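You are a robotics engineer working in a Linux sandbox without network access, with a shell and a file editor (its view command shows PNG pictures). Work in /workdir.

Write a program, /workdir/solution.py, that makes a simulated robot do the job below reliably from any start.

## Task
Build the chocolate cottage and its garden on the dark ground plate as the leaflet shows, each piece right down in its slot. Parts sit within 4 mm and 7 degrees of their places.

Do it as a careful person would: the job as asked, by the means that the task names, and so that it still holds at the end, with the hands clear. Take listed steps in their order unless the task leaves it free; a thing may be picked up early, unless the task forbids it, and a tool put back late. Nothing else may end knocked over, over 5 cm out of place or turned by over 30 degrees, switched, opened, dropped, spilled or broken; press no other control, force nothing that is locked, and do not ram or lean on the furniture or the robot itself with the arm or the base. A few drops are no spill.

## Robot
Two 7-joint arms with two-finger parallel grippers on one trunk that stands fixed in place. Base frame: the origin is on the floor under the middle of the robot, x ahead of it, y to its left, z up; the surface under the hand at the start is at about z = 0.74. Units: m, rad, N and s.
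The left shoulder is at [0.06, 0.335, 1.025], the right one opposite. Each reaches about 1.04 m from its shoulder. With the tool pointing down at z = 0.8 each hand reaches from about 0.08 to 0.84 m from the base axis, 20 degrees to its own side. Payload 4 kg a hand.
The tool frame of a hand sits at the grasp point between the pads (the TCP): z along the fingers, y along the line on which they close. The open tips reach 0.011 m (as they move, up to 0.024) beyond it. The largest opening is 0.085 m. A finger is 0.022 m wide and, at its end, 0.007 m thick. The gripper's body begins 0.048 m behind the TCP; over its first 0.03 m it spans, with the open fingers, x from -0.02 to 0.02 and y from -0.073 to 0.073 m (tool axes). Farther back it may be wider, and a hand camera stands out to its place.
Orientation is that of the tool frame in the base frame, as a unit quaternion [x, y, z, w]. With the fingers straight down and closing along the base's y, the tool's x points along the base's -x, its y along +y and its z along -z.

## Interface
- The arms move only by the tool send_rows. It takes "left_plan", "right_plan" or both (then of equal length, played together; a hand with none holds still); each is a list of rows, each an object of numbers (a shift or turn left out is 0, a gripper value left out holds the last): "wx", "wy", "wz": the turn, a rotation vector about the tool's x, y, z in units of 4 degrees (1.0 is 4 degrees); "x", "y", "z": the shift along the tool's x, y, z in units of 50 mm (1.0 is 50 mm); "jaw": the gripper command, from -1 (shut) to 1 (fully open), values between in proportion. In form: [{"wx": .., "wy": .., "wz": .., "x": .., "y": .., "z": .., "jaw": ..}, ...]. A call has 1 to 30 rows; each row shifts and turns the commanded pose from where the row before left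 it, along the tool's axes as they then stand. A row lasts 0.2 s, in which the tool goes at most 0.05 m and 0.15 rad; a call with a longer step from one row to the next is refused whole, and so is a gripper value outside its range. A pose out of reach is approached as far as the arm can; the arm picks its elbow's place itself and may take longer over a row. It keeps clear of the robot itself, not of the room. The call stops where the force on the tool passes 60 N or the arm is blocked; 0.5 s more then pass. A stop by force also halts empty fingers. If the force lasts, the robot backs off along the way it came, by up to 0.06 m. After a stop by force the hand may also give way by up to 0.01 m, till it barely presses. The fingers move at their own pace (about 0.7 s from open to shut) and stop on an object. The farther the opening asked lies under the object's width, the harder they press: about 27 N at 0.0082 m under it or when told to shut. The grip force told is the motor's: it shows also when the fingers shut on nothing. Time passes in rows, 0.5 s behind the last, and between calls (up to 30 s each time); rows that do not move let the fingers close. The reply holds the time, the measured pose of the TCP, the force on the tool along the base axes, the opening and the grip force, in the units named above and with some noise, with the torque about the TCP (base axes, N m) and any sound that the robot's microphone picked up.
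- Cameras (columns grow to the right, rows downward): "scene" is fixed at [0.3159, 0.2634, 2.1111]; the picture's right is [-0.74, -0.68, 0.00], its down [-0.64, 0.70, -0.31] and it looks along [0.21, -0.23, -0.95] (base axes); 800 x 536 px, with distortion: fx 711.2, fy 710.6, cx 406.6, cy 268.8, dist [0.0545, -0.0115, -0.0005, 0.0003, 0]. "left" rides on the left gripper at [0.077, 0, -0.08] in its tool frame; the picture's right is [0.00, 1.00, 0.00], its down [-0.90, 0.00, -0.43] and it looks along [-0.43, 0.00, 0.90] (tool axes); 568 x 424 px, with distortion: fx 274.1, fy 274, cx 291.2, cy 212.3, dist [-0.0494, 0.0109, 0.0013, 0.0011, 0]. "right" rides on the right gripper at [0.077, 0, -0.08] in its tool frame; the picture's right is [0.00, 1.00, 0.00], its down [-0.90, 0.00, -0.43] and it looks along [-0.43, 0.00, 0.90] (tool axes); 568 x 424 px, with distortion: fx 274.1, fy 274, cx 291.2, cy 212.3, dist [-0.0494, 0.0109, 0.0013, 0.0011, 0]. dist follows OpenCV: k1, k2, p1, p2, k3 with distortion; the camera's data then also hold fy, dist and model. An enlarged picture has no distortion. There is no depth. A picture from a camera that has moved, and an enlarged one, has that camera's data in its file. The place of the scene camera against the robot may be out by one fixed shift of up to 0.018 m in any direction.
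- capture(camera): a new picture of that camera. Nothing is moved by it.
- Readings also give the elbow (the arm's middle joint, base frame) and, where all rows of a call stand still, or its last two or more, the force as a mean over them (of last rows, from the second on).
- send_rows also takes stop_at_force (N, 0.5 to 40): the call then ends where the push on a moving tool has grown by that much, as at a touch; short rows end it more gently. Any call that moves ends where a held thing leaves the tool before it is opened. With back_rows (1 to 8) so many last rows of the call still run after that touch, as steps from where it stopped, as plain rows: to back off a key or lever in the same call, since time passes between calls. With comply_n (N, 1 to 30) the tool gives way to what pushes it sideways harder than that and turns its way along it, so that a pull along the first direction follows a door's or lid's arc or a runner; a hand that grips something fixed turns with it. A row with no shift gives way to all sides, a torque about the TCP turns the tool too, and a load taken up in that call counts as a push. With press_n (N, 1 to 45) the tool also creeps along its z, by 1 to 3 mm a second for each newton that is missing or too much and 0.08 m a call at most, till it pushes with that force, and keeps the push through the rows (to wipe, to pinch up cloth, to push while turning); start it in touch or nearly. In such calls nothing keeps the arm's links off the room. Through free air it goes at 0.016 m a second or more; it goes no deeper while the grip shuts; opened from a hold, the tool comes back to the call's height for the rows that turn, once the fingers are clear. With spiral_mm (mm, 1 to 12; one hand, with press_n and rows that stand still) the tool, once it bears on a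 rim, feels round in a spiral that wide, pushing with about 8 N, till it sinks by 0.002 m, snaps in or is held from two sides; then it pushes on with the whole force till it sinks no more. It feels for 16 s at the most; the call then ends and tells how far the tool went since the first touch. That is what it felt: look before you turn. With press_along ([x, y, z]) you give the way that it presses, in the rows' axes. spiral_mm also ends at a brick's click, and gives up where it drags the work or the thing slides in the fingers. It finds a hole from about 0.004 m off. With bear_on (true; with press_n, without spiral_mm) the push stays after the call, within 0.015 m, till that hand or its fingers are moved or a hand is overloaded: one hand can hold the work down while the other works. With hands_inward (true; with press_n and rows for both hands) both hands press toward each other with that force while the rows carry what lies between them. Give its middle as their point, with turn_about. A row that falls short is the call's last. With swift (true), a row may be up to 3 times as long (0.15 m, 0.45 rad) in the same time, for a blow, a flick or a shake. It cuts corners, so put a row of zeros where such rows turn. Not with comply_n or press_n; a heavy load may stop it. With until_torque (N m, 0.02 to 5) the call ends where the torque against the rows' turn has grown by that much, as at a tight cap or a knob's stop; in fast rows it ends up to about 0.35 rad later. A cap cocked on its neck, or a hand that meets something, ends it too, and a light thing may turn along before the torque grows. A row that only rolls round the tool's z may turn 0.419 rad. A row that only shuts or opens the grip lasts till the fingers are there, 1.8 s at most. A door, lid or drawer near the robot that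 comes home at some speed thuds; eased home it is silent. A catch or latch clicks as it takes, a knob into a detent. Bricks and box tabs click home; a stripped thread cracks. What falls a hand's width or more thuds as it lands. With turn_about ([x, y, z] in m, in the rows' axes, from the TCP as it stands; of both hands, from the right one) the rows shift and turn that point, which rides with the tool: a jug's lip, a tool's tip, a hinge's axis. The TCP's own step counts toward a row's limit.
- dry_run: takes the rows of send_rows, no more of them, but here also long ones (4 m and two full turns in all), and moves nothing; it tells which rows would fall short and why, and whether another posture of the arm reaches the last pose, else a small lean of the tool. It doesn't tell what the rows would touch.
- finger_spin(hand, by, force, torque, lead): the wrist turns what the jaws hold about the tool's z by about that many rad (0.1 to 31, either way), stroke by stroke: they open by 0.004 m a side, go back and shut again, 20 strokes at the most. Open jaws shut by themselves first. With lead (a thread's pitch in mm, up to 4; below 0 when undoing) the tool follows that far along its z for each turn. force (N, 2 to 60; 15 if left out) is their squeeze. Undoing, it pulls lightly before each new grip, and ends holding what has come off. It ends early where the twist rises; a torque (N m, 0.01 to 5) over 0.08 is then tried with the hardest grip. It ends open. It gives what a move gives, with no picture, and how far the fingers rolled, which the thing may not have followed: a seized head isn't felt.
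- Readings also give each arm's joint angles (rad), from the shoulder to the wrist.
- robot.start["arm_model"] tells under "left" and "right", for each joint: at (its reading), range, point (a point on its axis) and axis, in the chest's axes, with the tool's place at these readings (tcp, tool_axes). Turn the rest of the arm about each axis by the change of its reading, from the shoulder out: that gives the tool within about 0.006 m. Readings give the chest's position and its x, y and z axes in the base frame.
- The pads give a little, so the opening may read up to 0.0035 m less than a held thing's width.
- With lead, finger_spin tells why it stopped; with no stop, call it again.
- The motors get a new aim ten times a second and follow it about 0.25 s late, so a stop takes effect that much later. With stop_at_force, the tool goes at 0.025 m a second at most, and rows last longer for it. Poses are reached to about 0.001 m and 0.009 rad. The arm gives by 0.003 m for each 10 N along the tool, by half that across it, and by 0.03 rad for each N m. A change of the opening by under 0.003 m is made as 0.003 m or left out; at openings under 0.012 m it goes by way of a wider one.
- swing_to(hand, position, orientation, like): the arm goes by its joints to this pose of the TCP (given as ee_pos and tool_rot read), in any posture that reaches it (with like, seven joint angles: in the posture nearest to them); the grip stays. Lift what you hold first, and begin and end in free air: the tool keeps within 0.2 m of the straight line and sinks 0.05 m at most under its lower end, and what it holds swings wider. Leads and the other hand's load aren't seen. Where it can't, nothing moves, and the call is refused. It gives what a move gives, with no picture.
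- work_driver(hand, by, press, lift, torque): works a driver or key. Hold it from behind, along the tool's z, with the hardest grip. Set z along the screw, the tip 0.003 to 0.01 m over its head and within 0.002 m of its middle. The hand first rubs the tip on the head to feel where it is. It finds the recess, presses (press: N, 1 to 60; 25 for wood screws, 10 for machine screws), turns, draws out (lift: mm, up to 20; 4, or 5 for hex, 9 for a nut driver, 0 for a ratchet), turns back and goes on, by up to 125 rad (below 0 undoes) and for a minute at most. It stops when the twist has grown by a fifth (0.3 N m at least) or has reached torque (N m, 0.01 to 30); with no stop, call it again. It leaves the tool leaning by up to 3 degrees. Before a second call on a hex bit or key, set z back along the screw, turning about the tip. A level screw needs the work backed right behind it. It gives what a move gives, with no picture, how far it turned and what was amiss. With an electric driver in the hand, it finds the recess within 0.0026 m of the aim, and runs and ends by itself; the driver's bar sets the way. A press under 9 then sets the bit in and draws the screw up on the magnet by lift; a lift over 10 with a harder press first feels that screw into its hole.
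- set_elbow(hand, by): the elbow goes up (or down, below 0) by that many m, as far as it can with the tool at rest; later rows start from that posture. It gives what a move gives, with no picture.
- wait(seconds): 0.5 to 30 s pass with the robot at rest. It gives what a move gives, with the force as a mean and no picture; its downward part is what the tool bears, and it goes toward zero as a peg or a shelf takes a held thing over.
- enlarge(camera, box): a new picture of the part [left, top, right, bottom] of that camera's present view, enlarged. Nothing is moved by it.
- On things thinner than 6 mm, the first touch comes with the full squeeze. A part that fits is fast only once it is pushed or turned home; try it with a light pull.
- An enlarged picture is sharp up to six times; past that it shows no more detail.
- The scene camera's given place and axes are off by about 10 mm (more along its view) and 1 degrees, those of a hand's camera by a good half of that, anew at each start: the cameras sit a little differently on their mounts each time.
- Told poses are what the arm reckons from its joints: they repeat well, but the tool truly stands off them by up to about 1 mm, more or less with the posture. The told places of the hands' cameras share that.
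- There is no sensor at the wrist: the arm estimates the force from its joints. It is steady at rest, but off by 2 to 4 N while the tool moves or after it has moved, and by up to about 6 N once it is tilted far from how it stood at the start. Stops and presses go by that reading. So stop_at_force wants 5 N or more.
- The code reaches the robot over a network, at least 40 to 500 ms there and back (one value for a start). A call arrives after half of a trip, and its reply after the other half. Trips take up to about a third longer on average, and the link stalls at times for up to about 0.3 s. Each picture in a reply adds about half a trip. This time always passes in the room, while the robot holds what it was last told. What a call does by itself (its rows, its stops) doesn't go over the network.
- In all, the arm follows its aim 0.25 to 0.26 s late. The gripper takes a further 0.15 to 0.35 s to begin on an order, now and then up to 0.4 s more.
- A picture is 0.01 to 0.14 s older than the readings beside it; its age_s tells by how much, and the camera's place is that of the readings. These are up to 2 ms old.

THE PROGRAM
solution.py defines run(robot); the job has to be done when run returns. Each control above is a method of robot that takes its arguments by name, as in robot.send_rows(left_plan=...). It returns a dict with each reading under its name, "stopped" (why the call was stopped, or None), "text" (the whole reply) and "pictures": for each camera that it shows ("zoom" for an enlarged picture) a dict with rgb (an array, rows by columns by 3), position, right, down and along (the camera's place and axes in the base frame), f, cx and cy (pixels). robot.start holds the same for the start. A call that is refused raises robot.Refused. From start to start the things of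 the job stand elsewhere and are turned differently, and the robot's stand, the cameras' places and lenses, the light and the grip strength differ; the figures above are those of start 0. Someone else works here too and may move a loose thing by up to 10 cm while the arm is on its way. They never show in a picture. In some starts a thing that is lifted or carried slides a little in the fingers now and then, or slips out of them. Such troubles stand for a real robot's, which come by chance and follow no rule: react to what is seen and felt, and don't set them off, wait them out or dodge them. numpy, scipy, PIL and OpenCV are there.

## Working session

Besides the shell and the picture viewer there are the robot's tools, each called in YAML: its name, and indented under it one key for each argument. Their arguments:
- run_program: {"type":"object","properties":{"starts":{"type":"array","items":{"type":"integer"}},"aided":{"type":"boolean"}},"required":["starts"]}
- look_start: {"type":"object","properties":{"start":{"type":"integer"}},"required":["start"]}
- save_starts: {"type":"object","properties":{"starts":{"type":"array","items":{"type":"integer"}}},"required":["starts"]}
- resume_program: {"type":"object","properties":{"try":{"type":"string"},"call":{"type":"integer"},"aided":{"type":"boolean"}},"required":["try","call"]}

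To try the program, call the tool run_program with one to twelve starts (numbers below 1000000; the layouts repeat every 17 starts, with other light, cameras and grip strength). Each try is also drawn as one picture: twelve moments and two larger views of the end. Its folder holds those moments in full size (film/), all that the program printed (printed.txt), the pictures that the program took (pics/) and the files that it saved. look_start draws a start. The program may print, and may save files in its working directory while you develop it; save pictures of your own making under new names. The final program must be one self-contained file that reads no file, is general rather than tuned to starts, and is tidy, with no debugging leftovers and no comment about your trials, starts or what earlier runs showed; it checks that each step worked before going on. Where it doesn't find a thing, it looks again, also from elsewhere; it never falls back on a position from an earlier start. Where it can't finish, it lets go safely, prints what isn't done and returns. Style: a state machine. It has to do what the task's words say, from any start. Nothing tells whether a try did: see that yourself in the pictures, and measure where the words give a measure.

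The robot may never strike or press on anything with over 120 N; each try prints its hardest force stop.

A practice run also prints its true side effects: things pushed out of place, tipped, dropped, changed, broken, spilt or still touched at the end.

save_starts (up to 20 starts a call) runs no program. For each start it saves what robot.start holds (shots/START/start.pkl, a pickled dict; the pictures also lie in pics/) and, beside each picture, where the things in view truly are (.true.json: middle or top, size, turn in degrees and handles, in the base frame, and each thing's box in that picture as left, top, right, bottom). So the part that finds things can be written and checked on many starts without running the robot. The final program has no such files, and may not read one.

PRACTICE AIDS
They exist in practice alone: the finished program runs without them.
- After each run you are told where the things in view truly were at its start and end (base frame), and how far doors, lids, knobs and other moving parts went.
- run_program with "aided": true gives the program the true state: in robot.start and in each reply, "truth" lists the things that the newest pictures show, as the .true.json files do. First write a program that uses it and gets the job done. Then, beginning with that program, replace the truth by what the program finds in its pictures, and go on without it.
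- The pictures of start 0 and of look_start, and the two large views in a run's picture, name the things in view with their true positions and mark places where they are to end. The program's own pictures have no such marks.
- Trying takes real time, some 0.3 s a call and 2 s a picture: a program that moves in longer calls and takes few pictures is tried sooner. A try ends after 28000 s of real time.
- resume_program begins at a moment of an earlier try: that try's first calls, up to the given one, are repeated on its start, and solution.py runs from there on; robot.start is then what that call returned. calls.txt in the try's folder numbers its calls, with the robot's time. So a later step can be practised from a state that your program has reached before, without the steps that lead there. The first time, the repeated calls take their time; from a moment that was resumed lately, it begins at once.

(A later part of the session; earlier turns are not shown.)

```bash
cd /workdir; cat src/h_cell.py
```

```text
# ---------------------------------------------------------------- the work cell

TABLE_HEIGHT = 0.74
HEADROOM = 0.14         # nothing on the table stands higher, but for the leaflet at its back
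TABLE = Shape([box((400, 1300), (-800, 800), (-40, 0), "table", exact=False)])
BACKDROP = Shape([plank([(0, 0), (160, 340), (400, 340), (400, 0)], 800, "table", exact=False)])
MOUNT_DOUBT, STATION_DOUBT = (6, 6, 6, 0.6, 0.6, 0.6), (0.8, 0.8, 0.8, 0.15, 0.15, 0.15)
SURE, CERTAIN = 0.7, 0.85       # the share of its edges that a thing has to show to be found again, or at first


def halo(shape, T, margin):
    """Corners of a box round the shape at this pose."""
    return apply(T, shape.frame + np.sign(shape.frame - shape.middle) * margin)


class Cell:
    """The two arms and what is known of the things on the table."""

    def __init__(self, robot):
        self.rig = Rig(robot)
        self.arms = {hand: Arm(self.rig, hand) for hand in HANDS}
        self.table = Thing(TABLE, shift(Z * TABLE_HEIGHT))
        self.missing = [Thing(kind.shape, np.eye(4), kind=kind) for kind in [PLATE, *RACKS, *LOOSE]]
        self.plate, self.fallen, self.doubt = self.missing[0], set(), MOUNT_DOUBT
        self.inventory = self.missing + [Thing(kind.shape, standing(x, y, RACK_FLOOR), root, kind)
                                         for root in self.missing for kind, x, y in RACKS.get(root.kind, ())]

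    @property
    def things(self):
        """All that stands on the table at a known place."""
        return [t for t in self.inventory if t.chain[0] in self.inventory and t.chain[0] not in self.missing]

    @property
    def level(self):
        return self.table.pose[2, 3]

    @property
    def floor(self):
        return self.level + HEADROOM

    def family(self, root):
        return [thing for thing in self.inventory if root in thing.chain]

    def other(self, arm):
        return self.arms[OTHER[arm.hand]]

    def ground(self, spot):
        """The height of the table, plate or rack at this spot."""
        bases = [thing for thing in self.things if not thing.kind.pinches and spot is not None]
        return self.floor - min(cast(bases, np.r_[spot[:2], self.floor], -Z[None])[0][0], HEADROOM) if bases else self.level

    def backdrop(self, root):
        """A leaning wall right behind a thing, where the leaflet may stand."""
        return Thing(BACKDROP, shift((root.corners[:, 0].max() + 0.025, 0, self.level)))

    def lose(self, thing, fallen=False):
        thing.put(thing.pose)
        self.missing.append(thing)
        self.fallen |= {thing} if fallen else set()

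    # ------------------------------------------------------------ moving

    def router(self, arm):
        return Router(arm, self.other(arm), self.things + [self.table], self.floor)

    def reach(self, arm, goal, posture, apart=0.02):
        """Takes the tool to the goal if there is a way, and if the other hand is so far from it."""
        hems_in = -arm.side * goal[1, 3] > ACROSS and not self.is_parked(self.other(arm))
        if hems_in or not self.router(arm).arms_are_apart(posture, [goal], apart):
            return False
        detour, departed = False, False
        for _ in range(4):
            legs = self.router(arm).route(arm.tool, arm.joints, goal, posture, detour)
            if legs is None:
                break
            if legs[0][1] is None and len(legs) > 1 and not departed:
                arm.go(legs[0][0])
                departed = True
                continue
            try:
                for target, q in legs:
                    arm.go(target) if q is None else arm.swing(target, q)
                return True
            except Refusal:
                detour = True
        return False

    def travel(self, arm, goal, posture):
        """Takes the tool to the goal; the other arm makes way if it has to."""
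        if not self.reach(arm, goal, posture):
            self.park(self.other(arm))
            if not self.reach(arm, goal, posture):
                raise Setback(f"the {arm.hand} arm finds no free way")

    @staticmethod
    def is_parked(arm):
        return np.abs(arm.model.rest(arm.joints[6]) - arm.joints).max() < 0.2

    def park(self, arm):
        posture = arm.model.rest(arm.joints[6])
        return self.is_parked(arm) or self.reach(arm, arm.model.forward(posture)[0][0], posture)

    def easiest(self, arm, tool):
        """The posture for a tool pose that is least awkward and least far, with its cost."""
        options = [(strain + 0.2 * np.abs(track[0] - arm.joints).max(), track[0]) for strain, track in arm.model.postures([tool])]
        return min(options, key=lambda option: option[0], default=(np.inf, None))

    def face(self, arm, focus, distance, elevation, azimuth, rolls=(0, 60, -60)):
        """Points the arm's camera at the focus, about as asked; false if it can't."""
        options, outline = [], arm.outline
        for lower, roll in product((0, 10, 20), rolls):
            tools = [lookout(arm, focus, distance + more, elevation - lower, azimuth, roll) for more in (0, 0.025, 0.05)]
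            for tool in [tool for tool in tools if apply(tool, outline)[:, 2].min() > self.floor][:1]:
                cost, posture = self.easiest(arm, tool) if arm.model.spare_reach(tool) > 0.025 else (np.inf, None)
                options += [(cost + lower / 10 + 0.4 * bool(roll), tool, posture)] * (posture is not None)
        return any(self.reach(arm, tool, posture) or self.park(self.other(arm)) and self.reach(arm, tool, posture)
                   for _, tool, posture in sorted(options, key=lambda option: option[0])[:3])

    def lay_down(self, arm):
        """Lowers the load onto a free part of the table, and lets it go."""
        points = arm.outline
        lowest = apply(arm.tool, points)[:, 2].min() - arm.tool[2, 3]
        spots = [pose(arm.tool[:3, :3], (x, y, self.level - lowest))
                 for x, y in product(np.arange(0.52, 0.8, 0.03), np.arange(-0.45, 0.46, 0.03))]
        for spot in sorted(spots, key=lambda spot: gap(spot, arm.tool)[0]):
            above = raised(spot, HEADROOM)
            if clearance(points, line(above, spot), self.things, 0.02).min() > 0.015:
                posture = self.easiest(arm, above)[1]
                if posture is not None and arm.model.spare_reach(spot) > 0.02 and self.reach(arm, above, posture):
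                    arm.way_out = 0, above[2, 3]
                    arm.follow(line(above, raised(spot, -3 * MM), 4 * MM), stop_at_force=6)
                    arm.load.put(arm.load.pose)
                    arm.let_go(PICK_GAP)
                    return arm.withdraw()
        raise Setback("there is no room to lay the piece down")

    def doubt_meter(self, holder, part):
        """A function that tells how unsure the load's corners are at this pose, for a pose of the watching hand."""
        arm, ghost = self.other(holder), Thing(holder.load.shape, part).loosen((1, 1, 1, 1, 1, 1))
        tool = part @ inv(holder.load.local)
        things = self.things + holder.forearm_at(tool) + [Thing(hand_at(holder.opening), tool)]
        known = information(holder.sight(tool, things, 2), ghost) + np.diag((4 * ghost.spread) ** -2.0)
        known[5, 5] += 1e6 * (holder.load.kind.turns == ROUND)
        levers = [np.c_[np.eye(3), np.cross(corner - ghost.middle, np.eye(3))] for corner in apply(part, ghost.shape.frame)]

        def doubt(spot):
            covariance = np.linalg.inv(known + information(arm.sight(spot, things + [Thing(hand_at(arm.opening), spot)], 2), ghost))
            return np.sqrt(max(np.trace(lever @ covariance @ lever.T) for lever in levers))
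        return doubt

    def watch(self, holder, part, path):
        """Brings the free hand to where its camera tells most about the load, here and at that pose, clear of the path."""
        arm, shape = self.other(holder), holder.load.shape
        busy = [Thing(hand_at(holder.opening + 2 * RELEASE_GAP), T) for T in path] + holder.forearm_at(path[0]) + holder.body
        there, here = self.doubt_meter(holder, part), self.doubt_meter(holder, holder.load.pose)
        outline, options = arm.outline, []
        spots = [lookout(arm, apply(part, shape.middle), *angles) for angles in product((0.23, 0.3), (30, 44, 60), range(-60, 121, 20))]
        for spot in [arm.tool] + spots:
            sight = arm.sight(spot, [])
            if (arm.model.spare_reach(spot) > 0.03 and apply(spot, outline)[:, 2].min() > self.floor - 0.005
                    and sight.shows(sight.project(halo(shape, part, 0.03))[0]).all()
                    and clearance(outline, spot, busy + [self.backdrop(self.plate)], 0.04)[0] > 0.03):
                options.append(((there(spot) + 0.1 * here(spot)) / (0.3 * MM) + 0.3 * bool(gap(spot, arm.tool)[0] > MM), spot))
        options = sorted(options, key=lambda option: option[0])[:12]
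        options = [(cost + extra / 2, spot, q) for cost, spot in options for extra, q in [self.easiest(arm, spot)] if q is not None]
        for _, spot, posture in sorted(options, key=lambda option: option[0]):
            staying = gap(spot, arm.tool)[0] < MM
            if distances(arm.model.bones(arm.joints if staying else posture), busy, 0.09).min() > 0.08:
                if staying or self.reach(arm, spot, posture):
                    return
        raise Setback(f"the {arm.hand} hand finds no place to watch from")

    # ------------------------------------------------------------ looking

    def look(self, arm, around=None):
        view = arm.view(self.things + [part for each in self.arms.values() for part in each.body], around)
        view.station.free(self.doubt, arm.mount.local)
        return view

    def register(self, views, root, spread, without=None):
        """Finds a thing that stands on the table anew, near its known place; gives the share of its edges seen."""
        family = [thing for thing in self.family(root) if thing is not without]
        fit(views, [root.loosen((spread, spread, 0, 0, 0, spread * 0.9))], family, rounds=0)
        for view in views:
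            fit([view], [view.station], family, rounds=0)
        fit(views, [root] + [view.station for view in views], family, searches=0)
        return support(views, family)

    def find_plate(self, views, spread):
        if not views or self.register(views, self.plate, spread) < SURE - 0.1:
            self.lose(self.plate)
            raise Setback("the plate is not where it was")

    def close_look(self, arm, piece):
        """A view of the piece, if one can be had, from the side on which this hand's camera sees most of it."""
        def shown(angles):
            return Trace(arm.sight(lookout(arm, piece.middle, 0.25, *angles), self.things, 2), [piece]).plain.sum()

        for angles in sorted(product((40, 65), (-30, 10, 50, 90)), key=shown, reverse=True)[:4]:
            if self.face(arm, piece.middle, 0.25, *angles):
                view = self.look(arm, halo(piece.shape, piece.pose, 0.04))
                if piece.parent is not None:
                    self.register([view], piece.parent, 0.5, without=piece)
                return [view]
        return []

    def identify(self, arm, view, root):
        """Places a missing thing if the view shows it and a close look bears that out."""
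        family, fallen = self.family(root), root in self.fallen
        for poses in guesses(view, root.kind, root.kind.rests[:None if fallen else 1], self.ground)[:3]:
            if view.shows(view.project(apply(poses[0], root.shape.skin))[0]).mean() < 0.85:
                continue
            close, verdicts = self.look(arm, halo(root.shape, poses[0], 0.02)), []
            for T in poses:
                root.put(T)
                close.station.change = np.zeros(6)
                fit([close], [root.loosen((6, 6, 0, 0, 0, 7)), close.station], family, searches=2)
                verdicts.append((support([close], family) * (exposure(close, family) > 0.65), root.pose))
            share, T = max(verdicts, key=lambda verdict: verdict[0])
            if share > CERTAIN:
                root.put(T)
                self.missing.remove(root)
                view.things += family
                for thing in self.things:
                    if thing.parent is None and thing.kind in LOOSE and thing is not root:
                        if distances(thing.corners, family, MM).min() < -2 * MM:
                            self.lose(thing, thing in self.fallen)
                return

    def search(self, wanted):
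        """Looks from one place after another till the wanted things are found."""
        last = [t.middle[:2] for t in wanted if t.middle[2] > self.level - 0.1] or [(0.7, 0)] * (self.plate in wanted)
        places = [(y >= 0, x, y, 65, 20) for x, y in last[:1]] + [(y < 0, x, y, 55, 50) for x, y in last[:1]]
        places += [(left, x, y if left else -y, elevation, azimuth) for x, y, elevation, azimuth in (
            (0.7, 0.33, 65, 0), (0.8, 0.15, 55, 40), (0.8, 0.48, 55, -20), (0.6, 0.1, 75, 60), (0.6, 0.5, 75, -30),
            (0.88, 0.3, 50, 10)) for left in (True, False)]
        for left, x, y, elevation, azimuth in places:
            arm = self.arms["left" if left else "right"]
            if not arm.load:
                arm.set_jaws(FULL_OPENING)
            if self.face(arm, np.array([x, y, self.level]), 0.36, elevation, azimuth):
                view = self.look(arm)
                for root in [thing for thing in wanted if thing in self.missing]:
                    self.identify(arm, view, root)
            if not set(wanted) & set(self.missing):
                return
        raise Setback("not found: " + ", ".join(thing.kind.name for thing in wanted if thing in self.missing))

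    def calibrate(self):
        """Finds how the hands' cameras sit, and the table's height, from views of the plate."""
        views = []
        for arm in self.arms.values():
            before = len(views)
            for elevation, azimuth, roll in ((62, 10, 0), (42, -25, 0), (62, 10, -115), (42, 75, 0)):
                if self.face(arm, self.plate.middle, 0.29, elevation, azimuth, [roll * arm.side]):
                    view = self.look(arm)
                    fit([view], [view.station.allow((8, 8, 8, 1, 1, 1))], [self.plate], searches=2)
                    if agreement([view], [self.plate])[0] > SURE:
                        views.append(view)
            if len(views) - before < 3:
                self.lose(self.plate)
                raise Setback(f"the {arm.hand} camera does not show the plate where it was")
            self.park(arm)
        frames = [arm.mount.free(MOUNT_DOUBT) for arm in self.arms.values()] + [self.plate.loosen((10, 10, 3, 0, 0, 2))]
        fit(views, frames + [view.station.allow((0.5, 0.5, 0.5, 0.08, 0.08, 0.08)) for view in views], [self.plate], 0, 3)
        self.table.put(shift(Z * self.plate.pose[2, 3]))
        self.doubt = STATION_DOUBT

    # ------------------------------------------------------------ planning

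    def visit(self, arm, piece, grips, least, seat=None):
        """The arm's visit to the piece where it stands or, given one, to its seat."""
        part, root = (piece.pose, piece.chain[0]) if seat is None else (seat, self.plate)
        others = [thing for thing in self.things if thing is not piece]
        around = [thing for thing in others if np.linalg.norm(thing.middle - part[:3, 3]) < 0.14] + [root]
        rise = max(t.corners[:, 2].max() for t in around) + 0.02 - apply(part, piece.shape.corners)[:, 2].min()
        gap_, rise = (PICK_GAP, max(rise, 0.07)) if seat is None else (RELEASE_GAP, max(rise, 0.04))
        return Visit(arm, piece.kind, grips, part, others + [self.table, self.backdrop(root)], gap_, rise, least)

    def plan(self, piece, seat, least):
        """The cheapest plan that takes the piece to the seat from where it stands or is held; None if there is none."""
        grips, plans = grips_of(piece.kind), []
        placing = {hand: self.visit(arm, piece, grips, least, seat) for hand, arm in self.arms.items()}
        holders = [arm for arm in self.arms.values() if arm.load is piece]
        if holders:
            arm, = holders
            held = Grips(inv(piece.local)[None], np.array([arm.width]), np.zeros(1))
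            starts = [(arm, held, [], self.visit(arm, piece, held, min(least, 0), seat))]
        else:
            starts = [(arm, grips, [self.visit(arm, piece, grips, least)], placing[hand]) for hand, arm in self.arms.items()]
        for arm, given, picking, own in starts:
            cost, g = cheapest_grip(given.costs, picking + [own])
            if g is not None:
                plans.append(Plan(cost, piece, arm, picking[0].way(g) if picking else None, None, arm, own.way(g)))
        for arm, given, picking, _ in starts if min((plan.cost for plan in plans), default=np.inf) > PASS_COST + 1 else ():
            taking = placing[OTHER[arm.hand]]
            cost, g, t, place = cheapest_pass(self.arms, arm.hand, given, picking, taking, self.floor)
            if place:
                plans.append(Plan(cost + PASS_COST, piece, arm, picking[0].way(g) if picking else None,
                                  place, self.other(arm), taking.way(t)))
        return min(plans, key=lambda plan: plan.cost, default=None)


PASS_COST = 2.2


@dataclass
class Plan:
    """Which hand takes a piece and how, where it hands it over if it has to, and how it is set down."""
    cost: float
    piece: Thing
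    picker: Arm
    pick: Way
    meeting: Meeting
    placer: Arm
    place: Way
```

```bash
cd /workdir; cat src/i_job.py; cat dev_log.py build.py
```

```text
# ---------------------------------------------------------------- the job

GATE = 2.5 * MM                 # a piece is lined up this far over a gap that it has to enter
IN_LINE = 0.6 * MM
PUSHES = ((7, 1.3 * MM), (12, 2.5 * MM))        # force, and how near to its goal it has to bring the piece
NUDGES = np.array([(0, 0), (0, 0), (0, 0), (0, 1), (0, -1), (1, 0), (-1, 0), (1, 1), (-1, -1), (1, -1), (-1, 1)]) * 0.8 * MM
SETBACKS_A_STEP = 10

# Doubts about the place of a piece that was set in its seat, in the piece's axes.
MISFITS = [(0, (0.6, 0.6, 0.4, 0.4, 0.4, 1), 0), (0.1, (2, 2, 2, 2, 2, 3), 0), (0.17, (4, 4, 6, 10, 6, 6), 0)]


class State(Enum):
    SURVEY = auto()
    CHOOSE = auto()
    LOCATE = auto()
    PICK = auto()
    HAND_OVER = auto()
    CARRY = auto()
    ALIGN = auto()
    INSERT = auto()
    RELEASE = auto()
    CHECK = auto()
    INSPECT = auto()
    RECOVER = auto()
    GIVE_UP = auto()
    DONE = auto()


class Job:
    """The state machine: each state is the method of its name, and gives the next state."""

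    def __init__(self, robot):
        self.cell = Cell(robot)
        self.steps, self.placed = leaflet_steps(), {}
        self.state, self.setbacks, self.failed = State.SURVEY, 0, None
        self.plan, self.narrows, self.pecks = None, [], 0

    def run(self):
        while self.state is not State.DONE:
            try:
                self.state = getattr(self, self.state.name.lower())()
            except Setback as setback:
                print(f"Setback in {self.state.name}: {setback}")
                self.setbacks, self.failed = self.setbacks + 1, self.state
                self.state = State.RECOVER if self.setbacks <= SETBACKS_A_STEP else State.GIVE_UP

    @property
    def todo(self):
        return [step for step in self.steps if step not in self.placed]

    @property
    def step(self):
        return self.todo[0]

    @property
    def seat(self):
        """Where the piece of this step is let go."""
        return raised(self.cell.plate.pose @ self.step.seat, self.step.let_go * MM)

    # ------------------------------------------------------------ finding and choosing

    def survey(self):
        cell = self.cell
        if cell.doubt == MOUNT_DOUBT:
            cell.search([cell.plate])
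            cell.calibrate()
        cell.search(list(cell.missing))
        return State.CHOOSE

    def choose(self):
        cell = self.cell
        if cell.missing:
            return State.SURVEY
        if not self.todo:
            return State.INSPECT
        held = [arm.load for arm in cell.arms.values() if arm.load]
        spare = [thing for thing in cell.things if thing.kind is self.step.kind and thing not in self.placed.values()]
        astray = [thing for thing in spare if thing in cell.fallen]
        plans = []
        for piece in held or astray or sorted(spare, key=lambda thing: thing.middle[0]):
            plans += [plan for plan in [cell.plan(piece, self.seat, LEAST_ROOM - 0.4 * MM * min(self.setbacks, 4))] if plan]
            if plans and plans[-1].cost < 2:
                break
        if not plans:
            raise Setback(f"no grip takes the {self.step.name} to its place")
        self.plan = min(plans, key=lambda plan: plan.cost)
        return State.LOCATE if self.plan.pick else State.HAND_OVER if self.plan.meeting else State.CARRY

    def locate(self):
        """Looks at the piece from right above its grip."""
        cell, piece, arm, way = self.cell, self.plan.piece, self.plan.picker, self.plan.pick
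        tool, root = way.tool(piece.kind, piece.pose), piece.chain[0]
        hover = raised(tool @ shift(-0.045 * Z), way.rise)
        if arm.model.spare_reach(hover) < 0.012:
            hover = raised(tool @ shift(-way.back * Z), way.rise)
        arm.set_jaws(FULL_OPENING)
        if not cell.router(arm).arms_are_apart(way.posture, [tool, raised(tool, way.rise), hover]):
            cell.park(cell.other(arm))
        cell.travel(arm, hover, way.posture)
        view = cell.look(arm, halo(piece.shape, piece.pose, 0.02 if root is piece else 0.05))
        if cell.register([view], root, 4) < SURE:
            cell.lose(root)
            raise Setback(f"the {root.kind.name} is not where it was")
        if root is not piece and agreement([view], [piece])[0] < 0.5:
            cell.lose(piece, fallen=True)
            raise Setback(f"the {piece.kind.name} is not where it was")
        distance, angle = gap(tool, way.tool(piece.kind, piece.pose))
        return State.PICK if distance < 8 * MM and angle < 6 * DEG else State.CHOOSE

    # ------------------------------------------------------------ taking

    def pick(self):
        piece, arm, way = self.plan.piece, self.plan.picker, self.plan.pick
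        tool = way.tool(piece.kind, piece.pose)
        off = tool @ shift(-way.back * Z)
        arm.set_jaws(way.width + 2 * PICK_GAP)
        arm.go(raised(off, way.rise))
        arm.way_out = way.back, tool[2, 3] + way.rise
        arm.go(raised(off, 0.04 * (not way.back)), pace=4 * MM, stop_at_force=10)
        view = self.cell.look(arm, halo(piece.shape, piece.pose, 0.02))
        fit([view], [view.station], self.cell.family(piece.chain[0]))
        share, count = agreement([view], [piece])
        if share < 0.35 and count > 15:
            self.cell.lose(piece.chain[0])
            raise Setback(f"the {piece.kind.name} is no longer where it was")
        arm.go(raised(off, 0.012 * (not way.back)), tool, pace=4 * MM, stop_at_force=10)
        arm.settle(tool)
        arm.grip(piece, way)
        arm.withdraw()
        return State.HAND_OVER if self.plan.meeting else State.CARRY

    def hand_over(self):
        cell, plan = self.cell, self.plan
        piece, giver, taker, way, meet = plan.piece, plan.picker, plan.placer, plan.place, plan.meeting
        taker.set_jaws(FULL_OPENING)
        cell.travel(giver, meet.part @ inv(piece.local), meet.postures[giver.hand][-1])
        if not cell.reach(taker, meet.part @ way.grip @ shift(-PASS_BACK * Z), meet.postures[taker.hand][0], 3 * MM):
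            raise Setback("the hands find no way to meet")
        views = [cell.look(arm, halo(piece.shape, piece.pose, 0.02)) for arm in (giver, taker)]
        self.find_in_hand(giver, views, [view.station for view in views], [])
        tool = taker.told(piece.pose @ way.grip)
        if not hands_fit(piece.kind, {giver.hand: inv(piece.local), taker.hand: way.grip},
                         {giver.hand: giver.width, taker.hand: way.width}, least=MM):
            return State.CHOOSE
        taker.set_jaws(way.width + 2 * PICK_GAP)
        taker.go(tool @ shift(-0.045 * Z))
        taker.way_out = PASS_BACK, 0
        taker.go(tool, pace=4 * MM, stop_at_force=10)
        taker.settle(tool)
        taker.grip(piece, way)
        taker.way_out, giver.way_out = None, taker.way_out
        giver.let_go(PICK_GAP)
        giver.withdraw()
        plan.picker, plan.pick, plan.meeting = taker, None, None
        return State.CARRY

    @staticmethod
    def find_in_hand(arm, views, frames, others):
        """Finds the held piece's pose in the hand, together with the frames that place the other things."""
        piece = arm.load
        slid = refind(views, piece, arm.slips) > arm.slips[0][0]
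        fit(views, frames + [piece], others + [piece], searches=0)
        share, count = agreement(views, [piece])
        if share < 0.25 and count > 20:
            raise Setback(f"the {piece.kind.name} is not seen in the hand")
        seen = share > 0.75 and count > 20
        if seen or slid:
            arm.slips = SLIPS[not seen:]
            arm.note_grip()

    # ------------------------------------------------------------ placing

    def carry(self):
        cell, piece, arm, way = self.cell, self.plan.piece, self.plan.placer, self.plan.place
        part = piece.kind.nearest(self.seat, way.part)
        tool = part @ inv(piece.local)
        cell.travel(arm, raised(tool, way.rise), way.posture)
        self.narrows, self.pecks = [height * MM for height in self.step.narrows], 0
        cell.other(arm).set_jaws(FULL_OPENING)
        path = [tool, raised(tool, way.rise / 2), raised(tool @ shift(-way.back * Z), way.rise)]
        cell.watch(arm, raised(part, self.narrows[-1] + GATE), path)
        arm.way_out = way.back, arm.tool[2, 3]
        self.measure(wide=True)
        actual = piece.kind.nearest(self.seat, piece.pose) @ inv(piece.local)
        room = clearance(hand_at(way.width + 2 * RELEASE_GAP).skin, actual, cell.things, 2 * MM)[0]
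        fits = room > -0.5 * MM and arm.model.spare_reach(actual) > 0.004 and gap(actual, tool)[0] < 0.025
        if not fits:
            raise Setback(f"the {piece.kind.name} sits too far off in the hand")
        return State.ALIGN

    def measure(self, wide=False):
        """Finds the plate and the held piece with both cameras."""
        cell, piece, arm = self.cell, self.plan.piece, self.plan.placer
        around = np.vstack([halo(piece.shape, piece.pose, 0.015), halo(piece.shape, self.seat, 0.04)])
        views = [cell.look(each, around) for each in (arm, cell.other(arm))]
        cell.find_plate(views, 4 if wide else 1.5)
        self.find_in_hand(arm, views, [cell.plate] + [view.station for view in views], cell.family(cell.plate))

    def offset(self):
        """The seat that the held piece is meant for, its height over it, and how far its lower edge strays from it."""
        piece = self.plan.piece
        seat = piece.kind.nearest(self.cell.plate.pose @ self.step.seat, piece.pose)
        if piece.kind.turns == ROUND:
            seat = pose(aimed(Z, piece.pose[:3, 0]), seat[:3, 3])
        seat = shift(np.r_[NUDGES[self.pecks], 0] @ self.cell.plate.pose[:3, :3].T) @ seat
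        errors = piece.corners - apply(seat, piece.shape.corners)
        heights = apply(seat, piece.shape.corners)[:, 2] - seat[2, 3]
        stray = np.linalg.norm(errors[:, :2], axis=1) / (1 + np.maximum(heights - self.narrows[0], 0) / 0.03)
        return seat, errors[:, 2].mean(), stray.max()

    def align(self):
        """Lines the piece up over the next gap."""
        piece, arm, gate = self.plan.piece, self.plan.placer, self.narrows[0] + GATE
        for attempt in range(6):
            seat, height, stray = self.offset()
            if abs(height - gate) < 1.5 * MM and stray < (IN_LINE + 0.15 * MM * attempt) * self.step.leeway:
                return State.INSERT
            level = blend(piece.pose, raised(seat, height), 1 if stray > 2 * MM else 0.7)
            target = arm.told(raised(level, gate - height) @ inv(piece.local))
            if height > gate + 6 * MM:
                arm.go(raised(target, height - gate), pace=5 * MM)
                arm.go(target, pace=4 * MM, stop_at_force=10)
                arm.settle(target)
            else:
                arm.go(*[raised(arm.tool, gate - height)] * bool(height < gate - MM), target, pace=3 * MM)
            self.measure()
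        raise Setback(f"the {self.step.name} does not come in line")

    def insert(self):
        """Lowers the piece through the gap; where it stands on the rim, it is lined up anew."""
        arm, narrow = self.plan.placer, self.narrows[0]
        goal = self.narrows[1] + GATE if len(self.narrows) > 1 else self.step.let_go * MM
        for force, home in PUSHES:
            drop = self.offset()[1] - (goal or -1.5 * MM)
            arm.follow(line(arm.tool, raised(arm.tool, -drop), 2 * MM), stop_at_force=force)
            self.measure()
            _, height, stray = self.offset()
            if height < goal + home:
                self.narrows, self.pecks = self.narrows[1:], 0
                return State.ALIGN if self.narrows else State.RELEASE
            if height > narrow - 2.5 * MM or stray > 1.5 * MM * self.step.leeway:
                break
        self.pecks += 1
        if self.pecks == len(NUDGES):
            raise Setback(f"the {self.step.name} does not go in")
        return State.ALIGN

    def release(self):
        piece, arm = self.plan.piece, self.plan.placer
        piece.put(raised(piece.pose, -self.step.let_go * MM), self.cell.plate)
        arm.let_go(RELEASE_GAP)
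        self.placed[self.step] = piece
        arm.withdraw()
        return State.CHECK

    def check(self):
        """Makes sure of the piece just placed, and of the earlier ones that show beside it."""
        cell, piece, arm = self.cell, self.plan.piece, self.plan.placer
        step = list(self.placed)[-1]
        arm.set_jaws(FULL_OPENING)
        views = [cell.look(each, halo(piece.shape, piece.pose, 0.04)) for each in (arm, cell.other(arm))]
        cell.register(views, cell.plate, 2, without=piece)
        self.verify(views, step)
        print(f"The {step.name} is in its place.")
        cell.fallen.discard(piece)
        self.setbacks = 0
        for each in cell.arms.values():
            each.model.shunned.clear()
        for earlier, thing in list(self.placed.items())[:-1]:
            share, count = agreement(views, [thing])
            if share < 0.5 and count > 40:
                self.verify(views, earlier)
        return State.CHOOSE

    def verify(self, views, step):
        """Finds a placed piece anew, in doubt also from elsewhere; if it is off its seat, its step is to be done again."""
        cell, piece, views = self.cell, self.placed[step], list(views)
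        seat = piece.kind.nearest(cell.plate.pose @ step.seat, piece.pose)
        for arm in [None, *cell.arms.values()]:
            piece.put(seat, cell.plate)
            views += cell.close_look(arm, piece) if arm else []
            refind(views, piece.free(np.zeros(6)), MISFITS)
            error, angle = piece.middle - apply(seat, piece.shape.middle), gap(seat, piece.pose)[1]
            share, count = agreement(views, [piece])
            seen, seated = share > 0.5, np.linalg.norm(error) < 3 * MM and error[2] < 2 * MM and angle < 5 * DEG
            if seated and (seen and count > 15 or arm is cell.arms["right"] and (share > 0.35 or count <= 15)):
                piece.put(blend(seat, piece.pose, 0.6), cell.plate)
                return
        cell.fallen.add(self.placed.pop(step))
        if not seen:
            cell.lose(piece)
            raise Setback(f"the {step.name} is not seen in its place")
        raise Setback(f"the {step.name} is {np.linalg.norm(error) / MM:.1f} mm and {angle / DEG:.1f} degrees off")

    # ------------------------------------------------------------ ending

    def inspect(self):
        """Looks the finished work over from four sides, and takes the hands away."""
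        cell, views = self.cell, []
        for arm in cell.arms.values():
            for azimuth in (5, 80):
                if cell.face(arm, cell.plate.middle + 0.04 * Z, 0.28, 38, azimuth):
                    views.append(cell.look(arm, np.vstack([thing.corners for thing in cell.family(cell.plate)])))
            cell.park(arm)
        cell.find_plate(views, 4)
        for step in self.steps:
            self.verify(views, step)
        for arm in cell.arms.values():
            cell.park(arm)
        print("The cottage and its garden are built.")
        return State.DONE

    def recover(self):
        """Notes what was lost, or else which postures did not serve, and takes the hands out of narrow places."""
        cell = self.cell
        for arm in cell.arms.values():
            arm.slips = SLIPS[1:]
            if arm.load and not arm.holds(arm.load.kind):
                cell.lose(arm.load, fallen=True)
                arm.load = None
        for arm, posture in () if cell.missing else self.postures_tried():
            arm.model.shunned.append(posture)
        for arm in cell.arms.values():
            arm.withdraw()
        return State.CHOOSE

    def postures_tried(self):
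        plan = self.plan
        if self.failed in (State.LOCATE, State.PICK):
            return [(plan.picker, plan.pick.posture)]
        if self.failed is State.HAND_OVER:
            return [(self.cell.arms[hand], track[0]) for hand, track in plan.meeting.postures.items()]
        if self.failed in (State.CARRY, State.ALIGN, State.INSERT):
            watcher = self.cell.other(plan.placer)
            return [(plan.placer, plan.place.posture), (watcher, watcher.joints)]
        return []

    def give_up(self):
        """Lays down what the hands hold, and takes them away."""
        for arm in self.cell.arms.values():
            try:
                arm.withdraw()
                if arm.load and arm.holds(arm.load.kind):
                    self.cell.lay_down(arm)
                self.cell.park(arm)
            except Setback as setback:
                print(f"The {arm.hand} hand stays where it is: {setback}")
        print("Not done: " + (", ".join(step.name for step in self.todo) or "the last look at the finished work"))
        return State.DONE


def run(robot):
    Job(robot).run()
# ---- development trailer: logs, state pickles
import pickle, time, io, base64, traceback, os
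np.set_printoptions(precision=2, suppress=True, linewidth=200)
_KINDS = {k.name: k for k in list(globals().values()) if isinstance(k, Kind)}
_SHAPES = {**{k.name: k.shape for k in _KINDS.values()}, "table": TABLE}
_STEPS = leaflet_steps()
_D = dict(calls=0, pics=0, states=0, replies=[], robot=None, out=None, t=0.0, save=True)
STOP_AT, RESUME = None, None


def log(*a):
    line_ = " ".join(str(v) for v in a)
    if _D["out"]:
        _D["out"].write(line_ + "\n"); _D["out"].flush()
    else:
        print(line_)


class _Pk(pickle.Pickler):
    def persistent_id(self, o):
        if isinstance(o, Kind): return ("kind", o.name)
        if isinstance(o, Step): return ("step", o.name)
        if isinstance(o, State): return ("state", o.name)
        if isinstance(o, Shape): return ("shape", [n for n, s in _SHAPES.items() if s is o][0])
        if isinstance(o, type) and o.__name__ in globals() and globals()[o.__name__] is o and o.__module__ == Job.__module__: return ("class", o.__name__)
        if o is _D["robot"]: return ("robot", 0)
        if isinstance(o, np.ndarray) and o.ndim == 3 and o.size > 100000: return ("none", 0)


class _Un(pickle.Unpickler):
    def persistent_load(self, p):
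        k, n = p
        return dict(kind=lambda: _KINDS[n], shape=lambda: _SHAPES[n], robot=lambda: _D["robot"], none=lambda: None, state=lambda: State[n],
                    step=lambda: [s for s in _STEPS if s.name == n][0], **{"class": lambda: globals()[n]})[k]()


def _dumps(o):
    f = io.BytesIO(); _Pk(f).dump(o); return f.getvalue()


def _loads(b):
    return _Un(io.BytesIO(b)).load()


_call = Rig.call
def _logged_call(self, control, **a):
    try:
        r = _call(self, control, **a)
    except Refusal as e:
        log("   REFUSED", str(e)[:230]); _D["replies"].append((control, str(e))); raise
    _D["calls"] += 1
    slim = {k: v for k, v in r.items() if k != "pictures"}
    slim["pictures"] = {c: {**{k: v for k, v in p.items() if k != "rgb"}, "index": _D["pics"]} for c, p in r.get("pictures", {}).items()}
    _D["pics"] += len(slim["pictures"]); _D["replies"].append((control, slim)); _D["t"] = r.get("time_s", _D["t"])
    if "truth" in r and r["truth"]: _D["truth"] = r["truth"]
    if control in ("send_rows", "swing_to"):
        h = a.get("hand") or ("left" if "left_plan" in a else "right"); rows = a.get(h + "_plan", [])
        snd = [l for l in r["text"].splitlines() if "sound" in l.lower() or "heard" in l.lower()]
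        log(f"   {_D['calls']} {control[:5]} {h[0]} n{len(rows)}", "jaw" if rows and "jaw" in rows[0] else "", np.array(r[h + "_ee_pos"]) * 1000, "F", np.round(r[h + "_force"]), "open", round(r[h + "_opening"] * 1000, 1),
            r[h + "_gripper_force"], "t", round(_D["t"]), ("STOP " + str(r["stopped"])[:150]) if r["stopped"] else "", *snd,
            ("dq %.2f" % np.abs(np.array(r[h + "_joint angles"]) - a["like"]).max()) if "like" in a else "")
    return r
Rig.call = _logged_call

_agreement = agreement
def agreement(views, traced):
    r = _agreement(views, traced)
    if not (_D.get("quiet") and r[0] > 0.7): log(f"      agree {traced[0].kind.name} {r[0]:.2f} n{r[1]} pic{_D['pics']}", *[np.round(v.station.change / np.repeat([MM, DEG], 3), 1) for v in views if len(traced) > 1 or not traced[0].kind.pinches])
    if "hook" in _D: _D["hook"](views, traced, r)
    return r

_measure = Job.measure
def _logged_measure(self, wide=False):
    _measure(self, wide)
    seat, h, stray = self.offset(); p = self.plan.piece; u = np.repeat([MM, DEG], 3)
    log(f"    MEASURE h {h / MM:.1f} stray {stray / MM:.2f} off", untwist(inv(seat) @ p.pose) / u, "inhand", untwist(p.local @ self.plan.place.grip) / u, "plate", untwist(self.cell.plate.pose)[[0, 1, 5]] / u[[0, 1, 5]])
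Job.measure = _logged_measure


def _pose_text(t):
    T = t.pose
    return f"{t.kind.name} {np.round(t.middle * 1000, 1)} yaw {np.degrees(np.arctan2(T[1, 0], T[0, 0])):.1f} tilt {np.degrees(np.arccos(np.clip(T[2, 2], -1, 1))):.1f}"


def _wrap(state):
    name = state.name.lower(); method = getattr(Job, name)
    def wrapped(self):
        _D["states"] += 1; n = _D["states"]; t0 = time.process_time()
        if _D["save"]:
            open(f"s{n:03d}.pkl", "wb").write(_dumps((self, {k: _D[k] for k in ("calls", "pics", "states")}, len(_D["replies"]))))
        log(f"== {n} {state.name} [{self.step.name if self.todo else ''}] call {_D['calls']} t {_D['t']:.0f} cpu {t0:.0f}")
        if STOP_AT and STOP_AT(self): return State.DONE
        try:
            nxt = method(self)
        except Setback as e:
            log("  SETBACK", e); raise
        finally:
            if _D["save"]: pickle.dump(_D["replies"], open("replies.pkl", "wb"))
        if state is State.SURVEY:
            for t in self.cell.things:
                if t.parent is None: log("   ", _pose_text(t))
            log("    level", self.cell.level, *[untwist(inv(a.nominal) @ a.mount.local) / np.repeat([MM, DEG], 3) for a in self.cell.arms.values()])
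        if state is State.CHOOSE and nxt in (State.LOCATE, State.CARRY, State.HAND_OVER):
            p = self.plan; d = lambda w: "-" if w is None else "w%.0f tilt %.0f back %.0f rise %.0f" % (w.width / MM, np.degrees(np.arccos(-(w.part @ w.grip)[2, 2])), w.back / MM, w.rise / MM)
            log(f"    PLAN {p.cost:.1f} {p.picker.hand} {d(p.pick)} -> {p.placer.hand} {d(p.place)} cpu {time.process_time() - t0:.1f}")
        if state in (State.LOCATE, State.CHECK):
            p = self.plan.piece; log("    AT", _pose_text(p))
            if state is State.CHECK:
                st = [s for s, q in self.placed.items() if q is p][0]
                log("    SEAT", st.name, untwist(inv(p.kind.nearest(self.cell.plate.pose @ st.seat, p.pose)) @ p.pose) / np.repeat([MM, DEG], 3))
            for t in _D.get("truth", []):
                if np.linalg.norm(np.array(t["centre"]) - p.middle) < 0.012: log("    TRUE", t["name"], np.array(t["centre"]) * 1000, t["yaw"], t["tilt"])
        return nxt
    setattr(Job, name, wrapped)
for _s in State:
    if _s is not State.DONE: _wrap(_s)


def run(robot):
    _D["robot"], _D["out"] = robot, open("log.txt", "w")
    if RESUME:
        job, d, _ = _loads(base64.b64decode(RESUME)); _D.update(calls=d["calls"], states=d["states"] - 1)
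        if "left_ee_pos" in robot.start: job.cell.rig.reading = robot.start
    else:
        job = Job(robot); job.steps = _STEPS
    try:
        job.run()
    except Exception:
        log(traceback.format_exc()); print(traceback.format_exc()[-900:])
    print("END t", _D["t"], "calls", _D["calls"], "pics", _D["pics"], "cpu", round(time.process_time()))
"""build.py [extra files...]: concatenates src/*.py (+ dev trailers) into solution.py"""
import sys,glob
text=''.join(open(f).read() for f in sorted(glob.glob('/workdir/src/*.py')))
for f in sys.argv[1:]: text+='\n\n'+open(f).read()
open('/workdir/solution.py','w').write(text); print(len(text.splitlines()),'lines')
```

```bash
cd /workdir; cat dev_drop.py dev_drop2.py dev_plan2.py replay.py; cat /tmp/t16.py; cat ed.py
```

```text
"""dev_drop.py seed count: simulates drops of my own models along straight carries; saves cases (layout, step, pose)"""
import sys,pickle,os
A=sys.argv[1:]; sys.argv=['x']
exec(open('/workdir/dev_plan2.py').read().split("if __name__=='__main__':")[0])
import mujoco
def state_at(s,k):
    job=fresh(s); cell=job.cell
    for st in job.steps[:k]:
        piece=min([x for x in cell.things if x.kind is st.kind and x not in job.placed.values()],key=lambda x:x.middle[0])
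        piece.put(cell.plate.pose@st.seat,cell.plate); job.placed[st]=piece
    piece=min([x for x in cell.things if x.kind is job.step.kind and x not in job.placed.values()],key=lambda x:x.middle[0])
    return job,piece
def simulate(cell,piece,T,v,w):
    assets=[];geoms=[]
    def mesh(P):
        n=f'm{len(assets)}'; assets.append(f'<mesh name="{n}" vertex="{" ".join("%.5f"%x for x in P.ravel())}"/>'); return n
    for t in cell.things:
        if t is not piece and np.linalg.norm(t.middle-T[:3,3])<0.45:
            geoms+=[f'<geom type="mesh" mesh="{mesh(apply(t.pose,s.points))}"/>' for s in t.shape.bulk]
    own=''.join(f'<geom type="mesh" mesh="{mesh(s.points)}" density="1200"/>' for s in piece.shape.bulk)
    ex=cell.plate.middle[0]-0.22; q=Rotation.from_matrix(T[:3,:3]).as_quat()[[3,0,1,2]]
    xml=f'''<mujoco><option timestep="0.001" cone="elliptic"><flag multiccd="enable"/></option><default><geom condim="6" friction="0.6 0.002 0.0002" solref="0.005 1"/></default><asset>{"".join(assets)}</asset><worldbody>
    <geom type="box" size="0.4 0.6 0.02" pos="{ex+0.4} 0 0.72"/><geom type="box" size="0.01 0.2 0.2" pos="{cell.plate.middle[0]+0.19} 0 0.9"/>{"".join(geoms)}
    <body pos="{" ".join(map(str,T[:3,3]))}" quat="{" ".join(map(str,q))}"><freejoint/>{own}</body></worldbody></mujoco>'''
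    m=mujoco.MjModel.from_xml_string(xml); d=mujoco.MjData(m); d.qvel[:3]=v; d.qvel[3:]=w
    mujoco.mj_step(m,d,2500)
    return pose(Rotation.from_quat(d.qpos[[4,5,6,3]]).as_matrix(),d.qpos[:3].copy())
if __name__=='__main__':
    rng=np.random.default_rng(int(A[0])); cases=[]
    for n in range(int(A[1])):
        s,k=int(rng.integers(17)),n%17; job,piece=state_at(s,k); cell=job.cell; seat=piece.kind.nearest(job.seat,piece.pose)
        def rise(part,root,least):
            around=[t for t in cell.things if t is not piece and np.linalg.norm(t.middle-part[:3,3])<0.14]+[root]
            return max(least,max(t.corners[:,2].max() for t in around)+0.02-apply(part,piece.shape.corners)[:,2].min())
        a,b=raised(piece.pose,rise(piece.pose,piece.chain[0],0.07)),raised(seat,rise(seat,cell.plate,0.04))
        if rng.random()<0.4: where='lift'; T=blend(raised(piece.pose,0.03),a,rng.random()); v=Z*0.1
        else:
            where='way'; T=blend(a,b,rng.random()); T=raised(T,max(0,0.88-apply(T,piece.shape.corners)[:,2].min())); v=unit(b[:3,3]-a[:3,3])*0.12
        T=T@shift(piece.shape.middle)@twist(np.r_[0,0,0,rng.normal(0,0.1,3)])@shift(-piece.shape.middle)
        E=simulate(cell,piece,T,v+rng.normal(0,0.02,3),rng.normal(0,1.5,3)); cases.append((s,k,where,T,E))
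        m0,m1=apply(T,piece.shape.middle),apply(E,piece.shape.middle)
        print(s,job.step.name,where,'from',m0*1000,'moved %.0f'%(np.linalg.norm((m1-m0)[:2])*1000),'z %.0f'%(m1[2]*1000-740),'tilt %.0f'%np.degrees(np.arccos(E[2,2])),flush=True)
    pickle.dump(cases,open(f'/tmp/drops{A[0]}.pkl','wb'))
"""dev_drop2.py seed part parts: plans for the simulated drops"""
import sys; B=sys.argv[1:]
exec(open('/workdir/dev_drop.py').read().split("if __name__=='__main__':\n    rng")[0])
cases=pickle.load(open(f'/tmp/drops{B[0]}.pkl','rb'))
only=list(map(int,B[3:]))
for n,(s,k,where,T,E) in enumerate(cases):
    if n%int(B[2])!=int(B[1]) or only and n not in only: continue
    job,piece=state_at(s,k); cell=job.cell; piece.put(E); t=time.process_time(); p=None
    for least in (LEAST_ROOM,0):
        p=p or cell.plan(piece,job.seat,least)
        if p: break
    any_=[h for h,a in cell.arms.items() if p is None and cheapest_grip(grips_of(piece.kind).costs,[cell.visit(a,piece,grips_of(piece.kind),0)])[1] is not None]
    print(n,s,job.step.name,piece.middle*1000-(0,0,740),'tilt %.0f'%np.degrees(np.arccos(E[2,2])),f"{p.cost:.1f} {p.picker.hand[0]} {d(p.pick)} {p.placer.hand[0]} {d(p.place)} least {least/MM}" if p else f'NONE {any_}','cpu %.0f'%(time.process_time()-t),flush=True)
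"""dev_plan2.py layouts...: plans every step offline"""
import glob,pickle,time,sys
src=open('/workdir/dev_plan.py').read().split("if __name__")[0].replace('[abcef]_*','*'); exec(src)
def fresh(s):
    class Rb: start=globals()['start'](s)
    job=Job(Rb); cell=job.cell; W=[t for t in layout(s) if t.parent is None]
    for r in list(cell.missing):
        t=[w for w in W if w.kind is r.kind][0]; W.remove(t); r.put(t.pose); cell.missing.remove(r)
    return job
def d(w): return "-" if w is None else "w%.0f t%.0f b%.0f"%(w.width/MM,np.degrees(np.arccos(-(w.part@w.grip)[2,2])),w.back/MM)
if __name__=='__main__':
  for s in map(int,sys.argv[1:]):
    job=fresh(s); cell=job.cell; out=[]
    while job.todo:
        st=job.step; t=time.process_time()
        try:
            job.choose(); p=job.plan; piece=p.piece
            out.append(f"{st.name[:9]}:{p.cost:.1f}{p.picker.hand[0]}{p.placer.hand[0] if p.meeting else ''}"+(f'({time.process_time()-t:.0f}s)' if time.process_time()-t>10 else ''))
        except Setback as e:
            out.append(f'{st.name}:NONE'); piece=[x for x in cell.things if x.kind is st.kind and x not in job.placed.values()][0]
        piece.put(cell.plate.pose@st.seat,cell.plate); job.placed[st]=piece
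    print(s,' '.join(out),flush=True)
"""replay.py RUN STATE [count]: re-runs states offline on the recorded replies; overlays go to v/o*.png"""
import sys,glob,pickle,os
sys.path.insert(0,'/workdir')
exec(''.join(open(f).read() for f in sorted(glob.glob('/workdir/src/*.py')))+open('/workdir/dev_log.py').read())
from mont import mont
def overlay(view,traced,gain=1.5):
    im=np.clip(view.rgb*gain,0,255).astype(np.uint8)[...,::-1].copy()
    tr=Trace(view,traced)
    if len(tr.points):
        s,o=tr.scan(5); ok=(s*(np.abs(o)<(1.2+0.35*tr.per_mm)[:,None])).max(1)>np.where(tr.plain,0.3,0.15)
        for p,k,m in zip(tr.pixels,ok,tr.plain): cv2.circle(im,tuple(np.rint(p*8).astype(int)),8,((0,255,0) if k else (0,0,255)) if m else (255,200,0),-1,cv2.LINE_AA,3)
    return im
class Replay:
    class Refused(Exception): pass
    def __init__(self,run,at):
        self.replies=pickle.load(open(run+'/replies.pkl','rb')); self.at=at
        self.files=[f for f in sorted(glob.glob(run+'/pics/*.png'),key=lambda f:int(os.path.basename(f).split('_')[0])) if not os.path.basename(f).startswith('000')]
    def picture(self,p):
        p=dict(p); p['rgb']=cv2.imread(self.files[p['index']])[...,::-1].copy(); return p
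    def __getattr__(self,control):
        def f(**a):
            pic=control in('capture','enlarge')
            while (self.replies[self.at][0] in('capture','enlarge'))!=pic:
                if not pic: return self.last()
                self.at+=1
            c,r=self.replies[self.at]; self.at+=1
            if isinstance(r,str): raise self.Refused(r)
            r=dict(r); ps=[self.picture(p) for p in r['pictures'].values()]
            r['pictures']={n:p for p in ps for n in('zoom','left','right')} if False else ({('zoom' if control=='enlarge' else a['camera']):ps[0]} if ps else {})
            return r
        return f
    def last(self):
        return [r for c,r in self.replies[:self.at] if not isinstance(r,str) and 'left_ee_pos' in r][-1]
def load(run,n):
    run=glob.glob(f'/workdir/runs/{run}')[0]; R=Replay(run,0); _D['robot']=R; _D['save']=False
    job,d,at=_loads(open(f'{run}/s{n:03d}.pkl','rb').read()); R.at=at; _D.update(d); _D['states']-=1
    for a in job.cell.arms.values():
        if not hasattr(a,'way_out'): a.way_out=None; a.slips=SLIPS[-len(a.slips)-4:]
    return job,R
IMS=[]
def hook(views,traced,r):
    for v in views: IMS.append((overlay(v,traced),f'{traced[0].kind.name[:12]} {r[0]:.2f}'))
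if __name__=='__main__':
    job,R=load(sys.argv[1],int(sys.argv[2])); _D['hook']=hook
    try:
        for _ in range(int(sys.argv[3]) if len(sys.argv)>3 else 1): job.state=getattr(job,job.state.name.lower())()
    except (Setback,IndexError) as e: print('ENDED',repr(e))
    for f in glob.glob('/workdir/v/o*.png'): os.remove(f)
    for k in range(0,len(IMS),4): mont([i for i,_ in IMS[k:k+4]],2,f'/workdir/v/o{k//4}.png',1,[l for _,l in IMS[k:k+4]])
    print(len(IMS),'overlays')
import sys; A=sys.argv[1:]; sys.argv=['x']
exec(open('/workdir/replay.py').read().split("if __name__")[0])
job,R=load(A[0],int(A[1])); cell=job.cell; piece=cell.missing[0]; views=[]; zooms=[]
for c,r in R.replies[R.at:R.at+int(A[2])]:
    if isinstance(r,str): continue
    if c in('capture','enlarge'):
        p=R.picture(list(r['pictures'].values())[0]); T=camera_pose(p)
        arm=min(cell.arms.values(),key=lambda a:np.linalg.norm((a.tool@a.nominal)[:3,3]-T[:3,3]))
        v=View(p,Frame(T@inv(arm.nominal)),arm.mount,cell.things+[x for a in cell.arms.values() for x in a.body]); v.station.free(STATION_DOUBT,arm.mount.local)
        (views if c=='capture' else zooms).append(v)
    elif 'left_ee_pos' in r: cell.rig.reading=r
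print(len(views),len(zooms),piece.kind.name,piece.middle)
c=piece.middle; views=[v for v in views if v.shows(v.project(np.r_[c[:2],0.76])[0],30)][:4]
ims=[]
for v in (views+zooms)[:6]:
    cs=np.unique(piece.shape.speckle[2]); e=Evidence(v,cs); g=e.gains[cs].max(0).reshape(e.size[::-1])
    ims+=[cv2.resize(v.rgb[...,::-1],e.size).astype(np.uint8),np.dstack([np.clip(-g,0,1),np.clip(g,0,1),0*g]).__mul__(255).astype(np.uint8)]
mont(ims,4,'/workdir/v/m.png')
t=time.time(); L=likely_poses(views,piece.kind,np.r_[c[:2]-0.2,0.74],np.r_[c[:2]+0.2,0.86]); print(time.time()-t)
for s,T in L[:6]: print('%.3f'%s,_pose_text(Thing(piece.shape,T,kind=piece.kind)))
def sub(p,*pairs):
    p='/workdir/src/'+p; s=open(p).read()
    for a,b in pairs:
        assert s.count(a)>=1,(p,a)
        s=s.replace(a,b)
    open(p,'w').write(s)
def between(p,a,b,new):
    p='/workdir/src/'+p; s=open(p).read(); i=s.index(a); j=s.index(b,i) if b else len(s); open(p,'w').write(s[:i]+new+s[j:])
```

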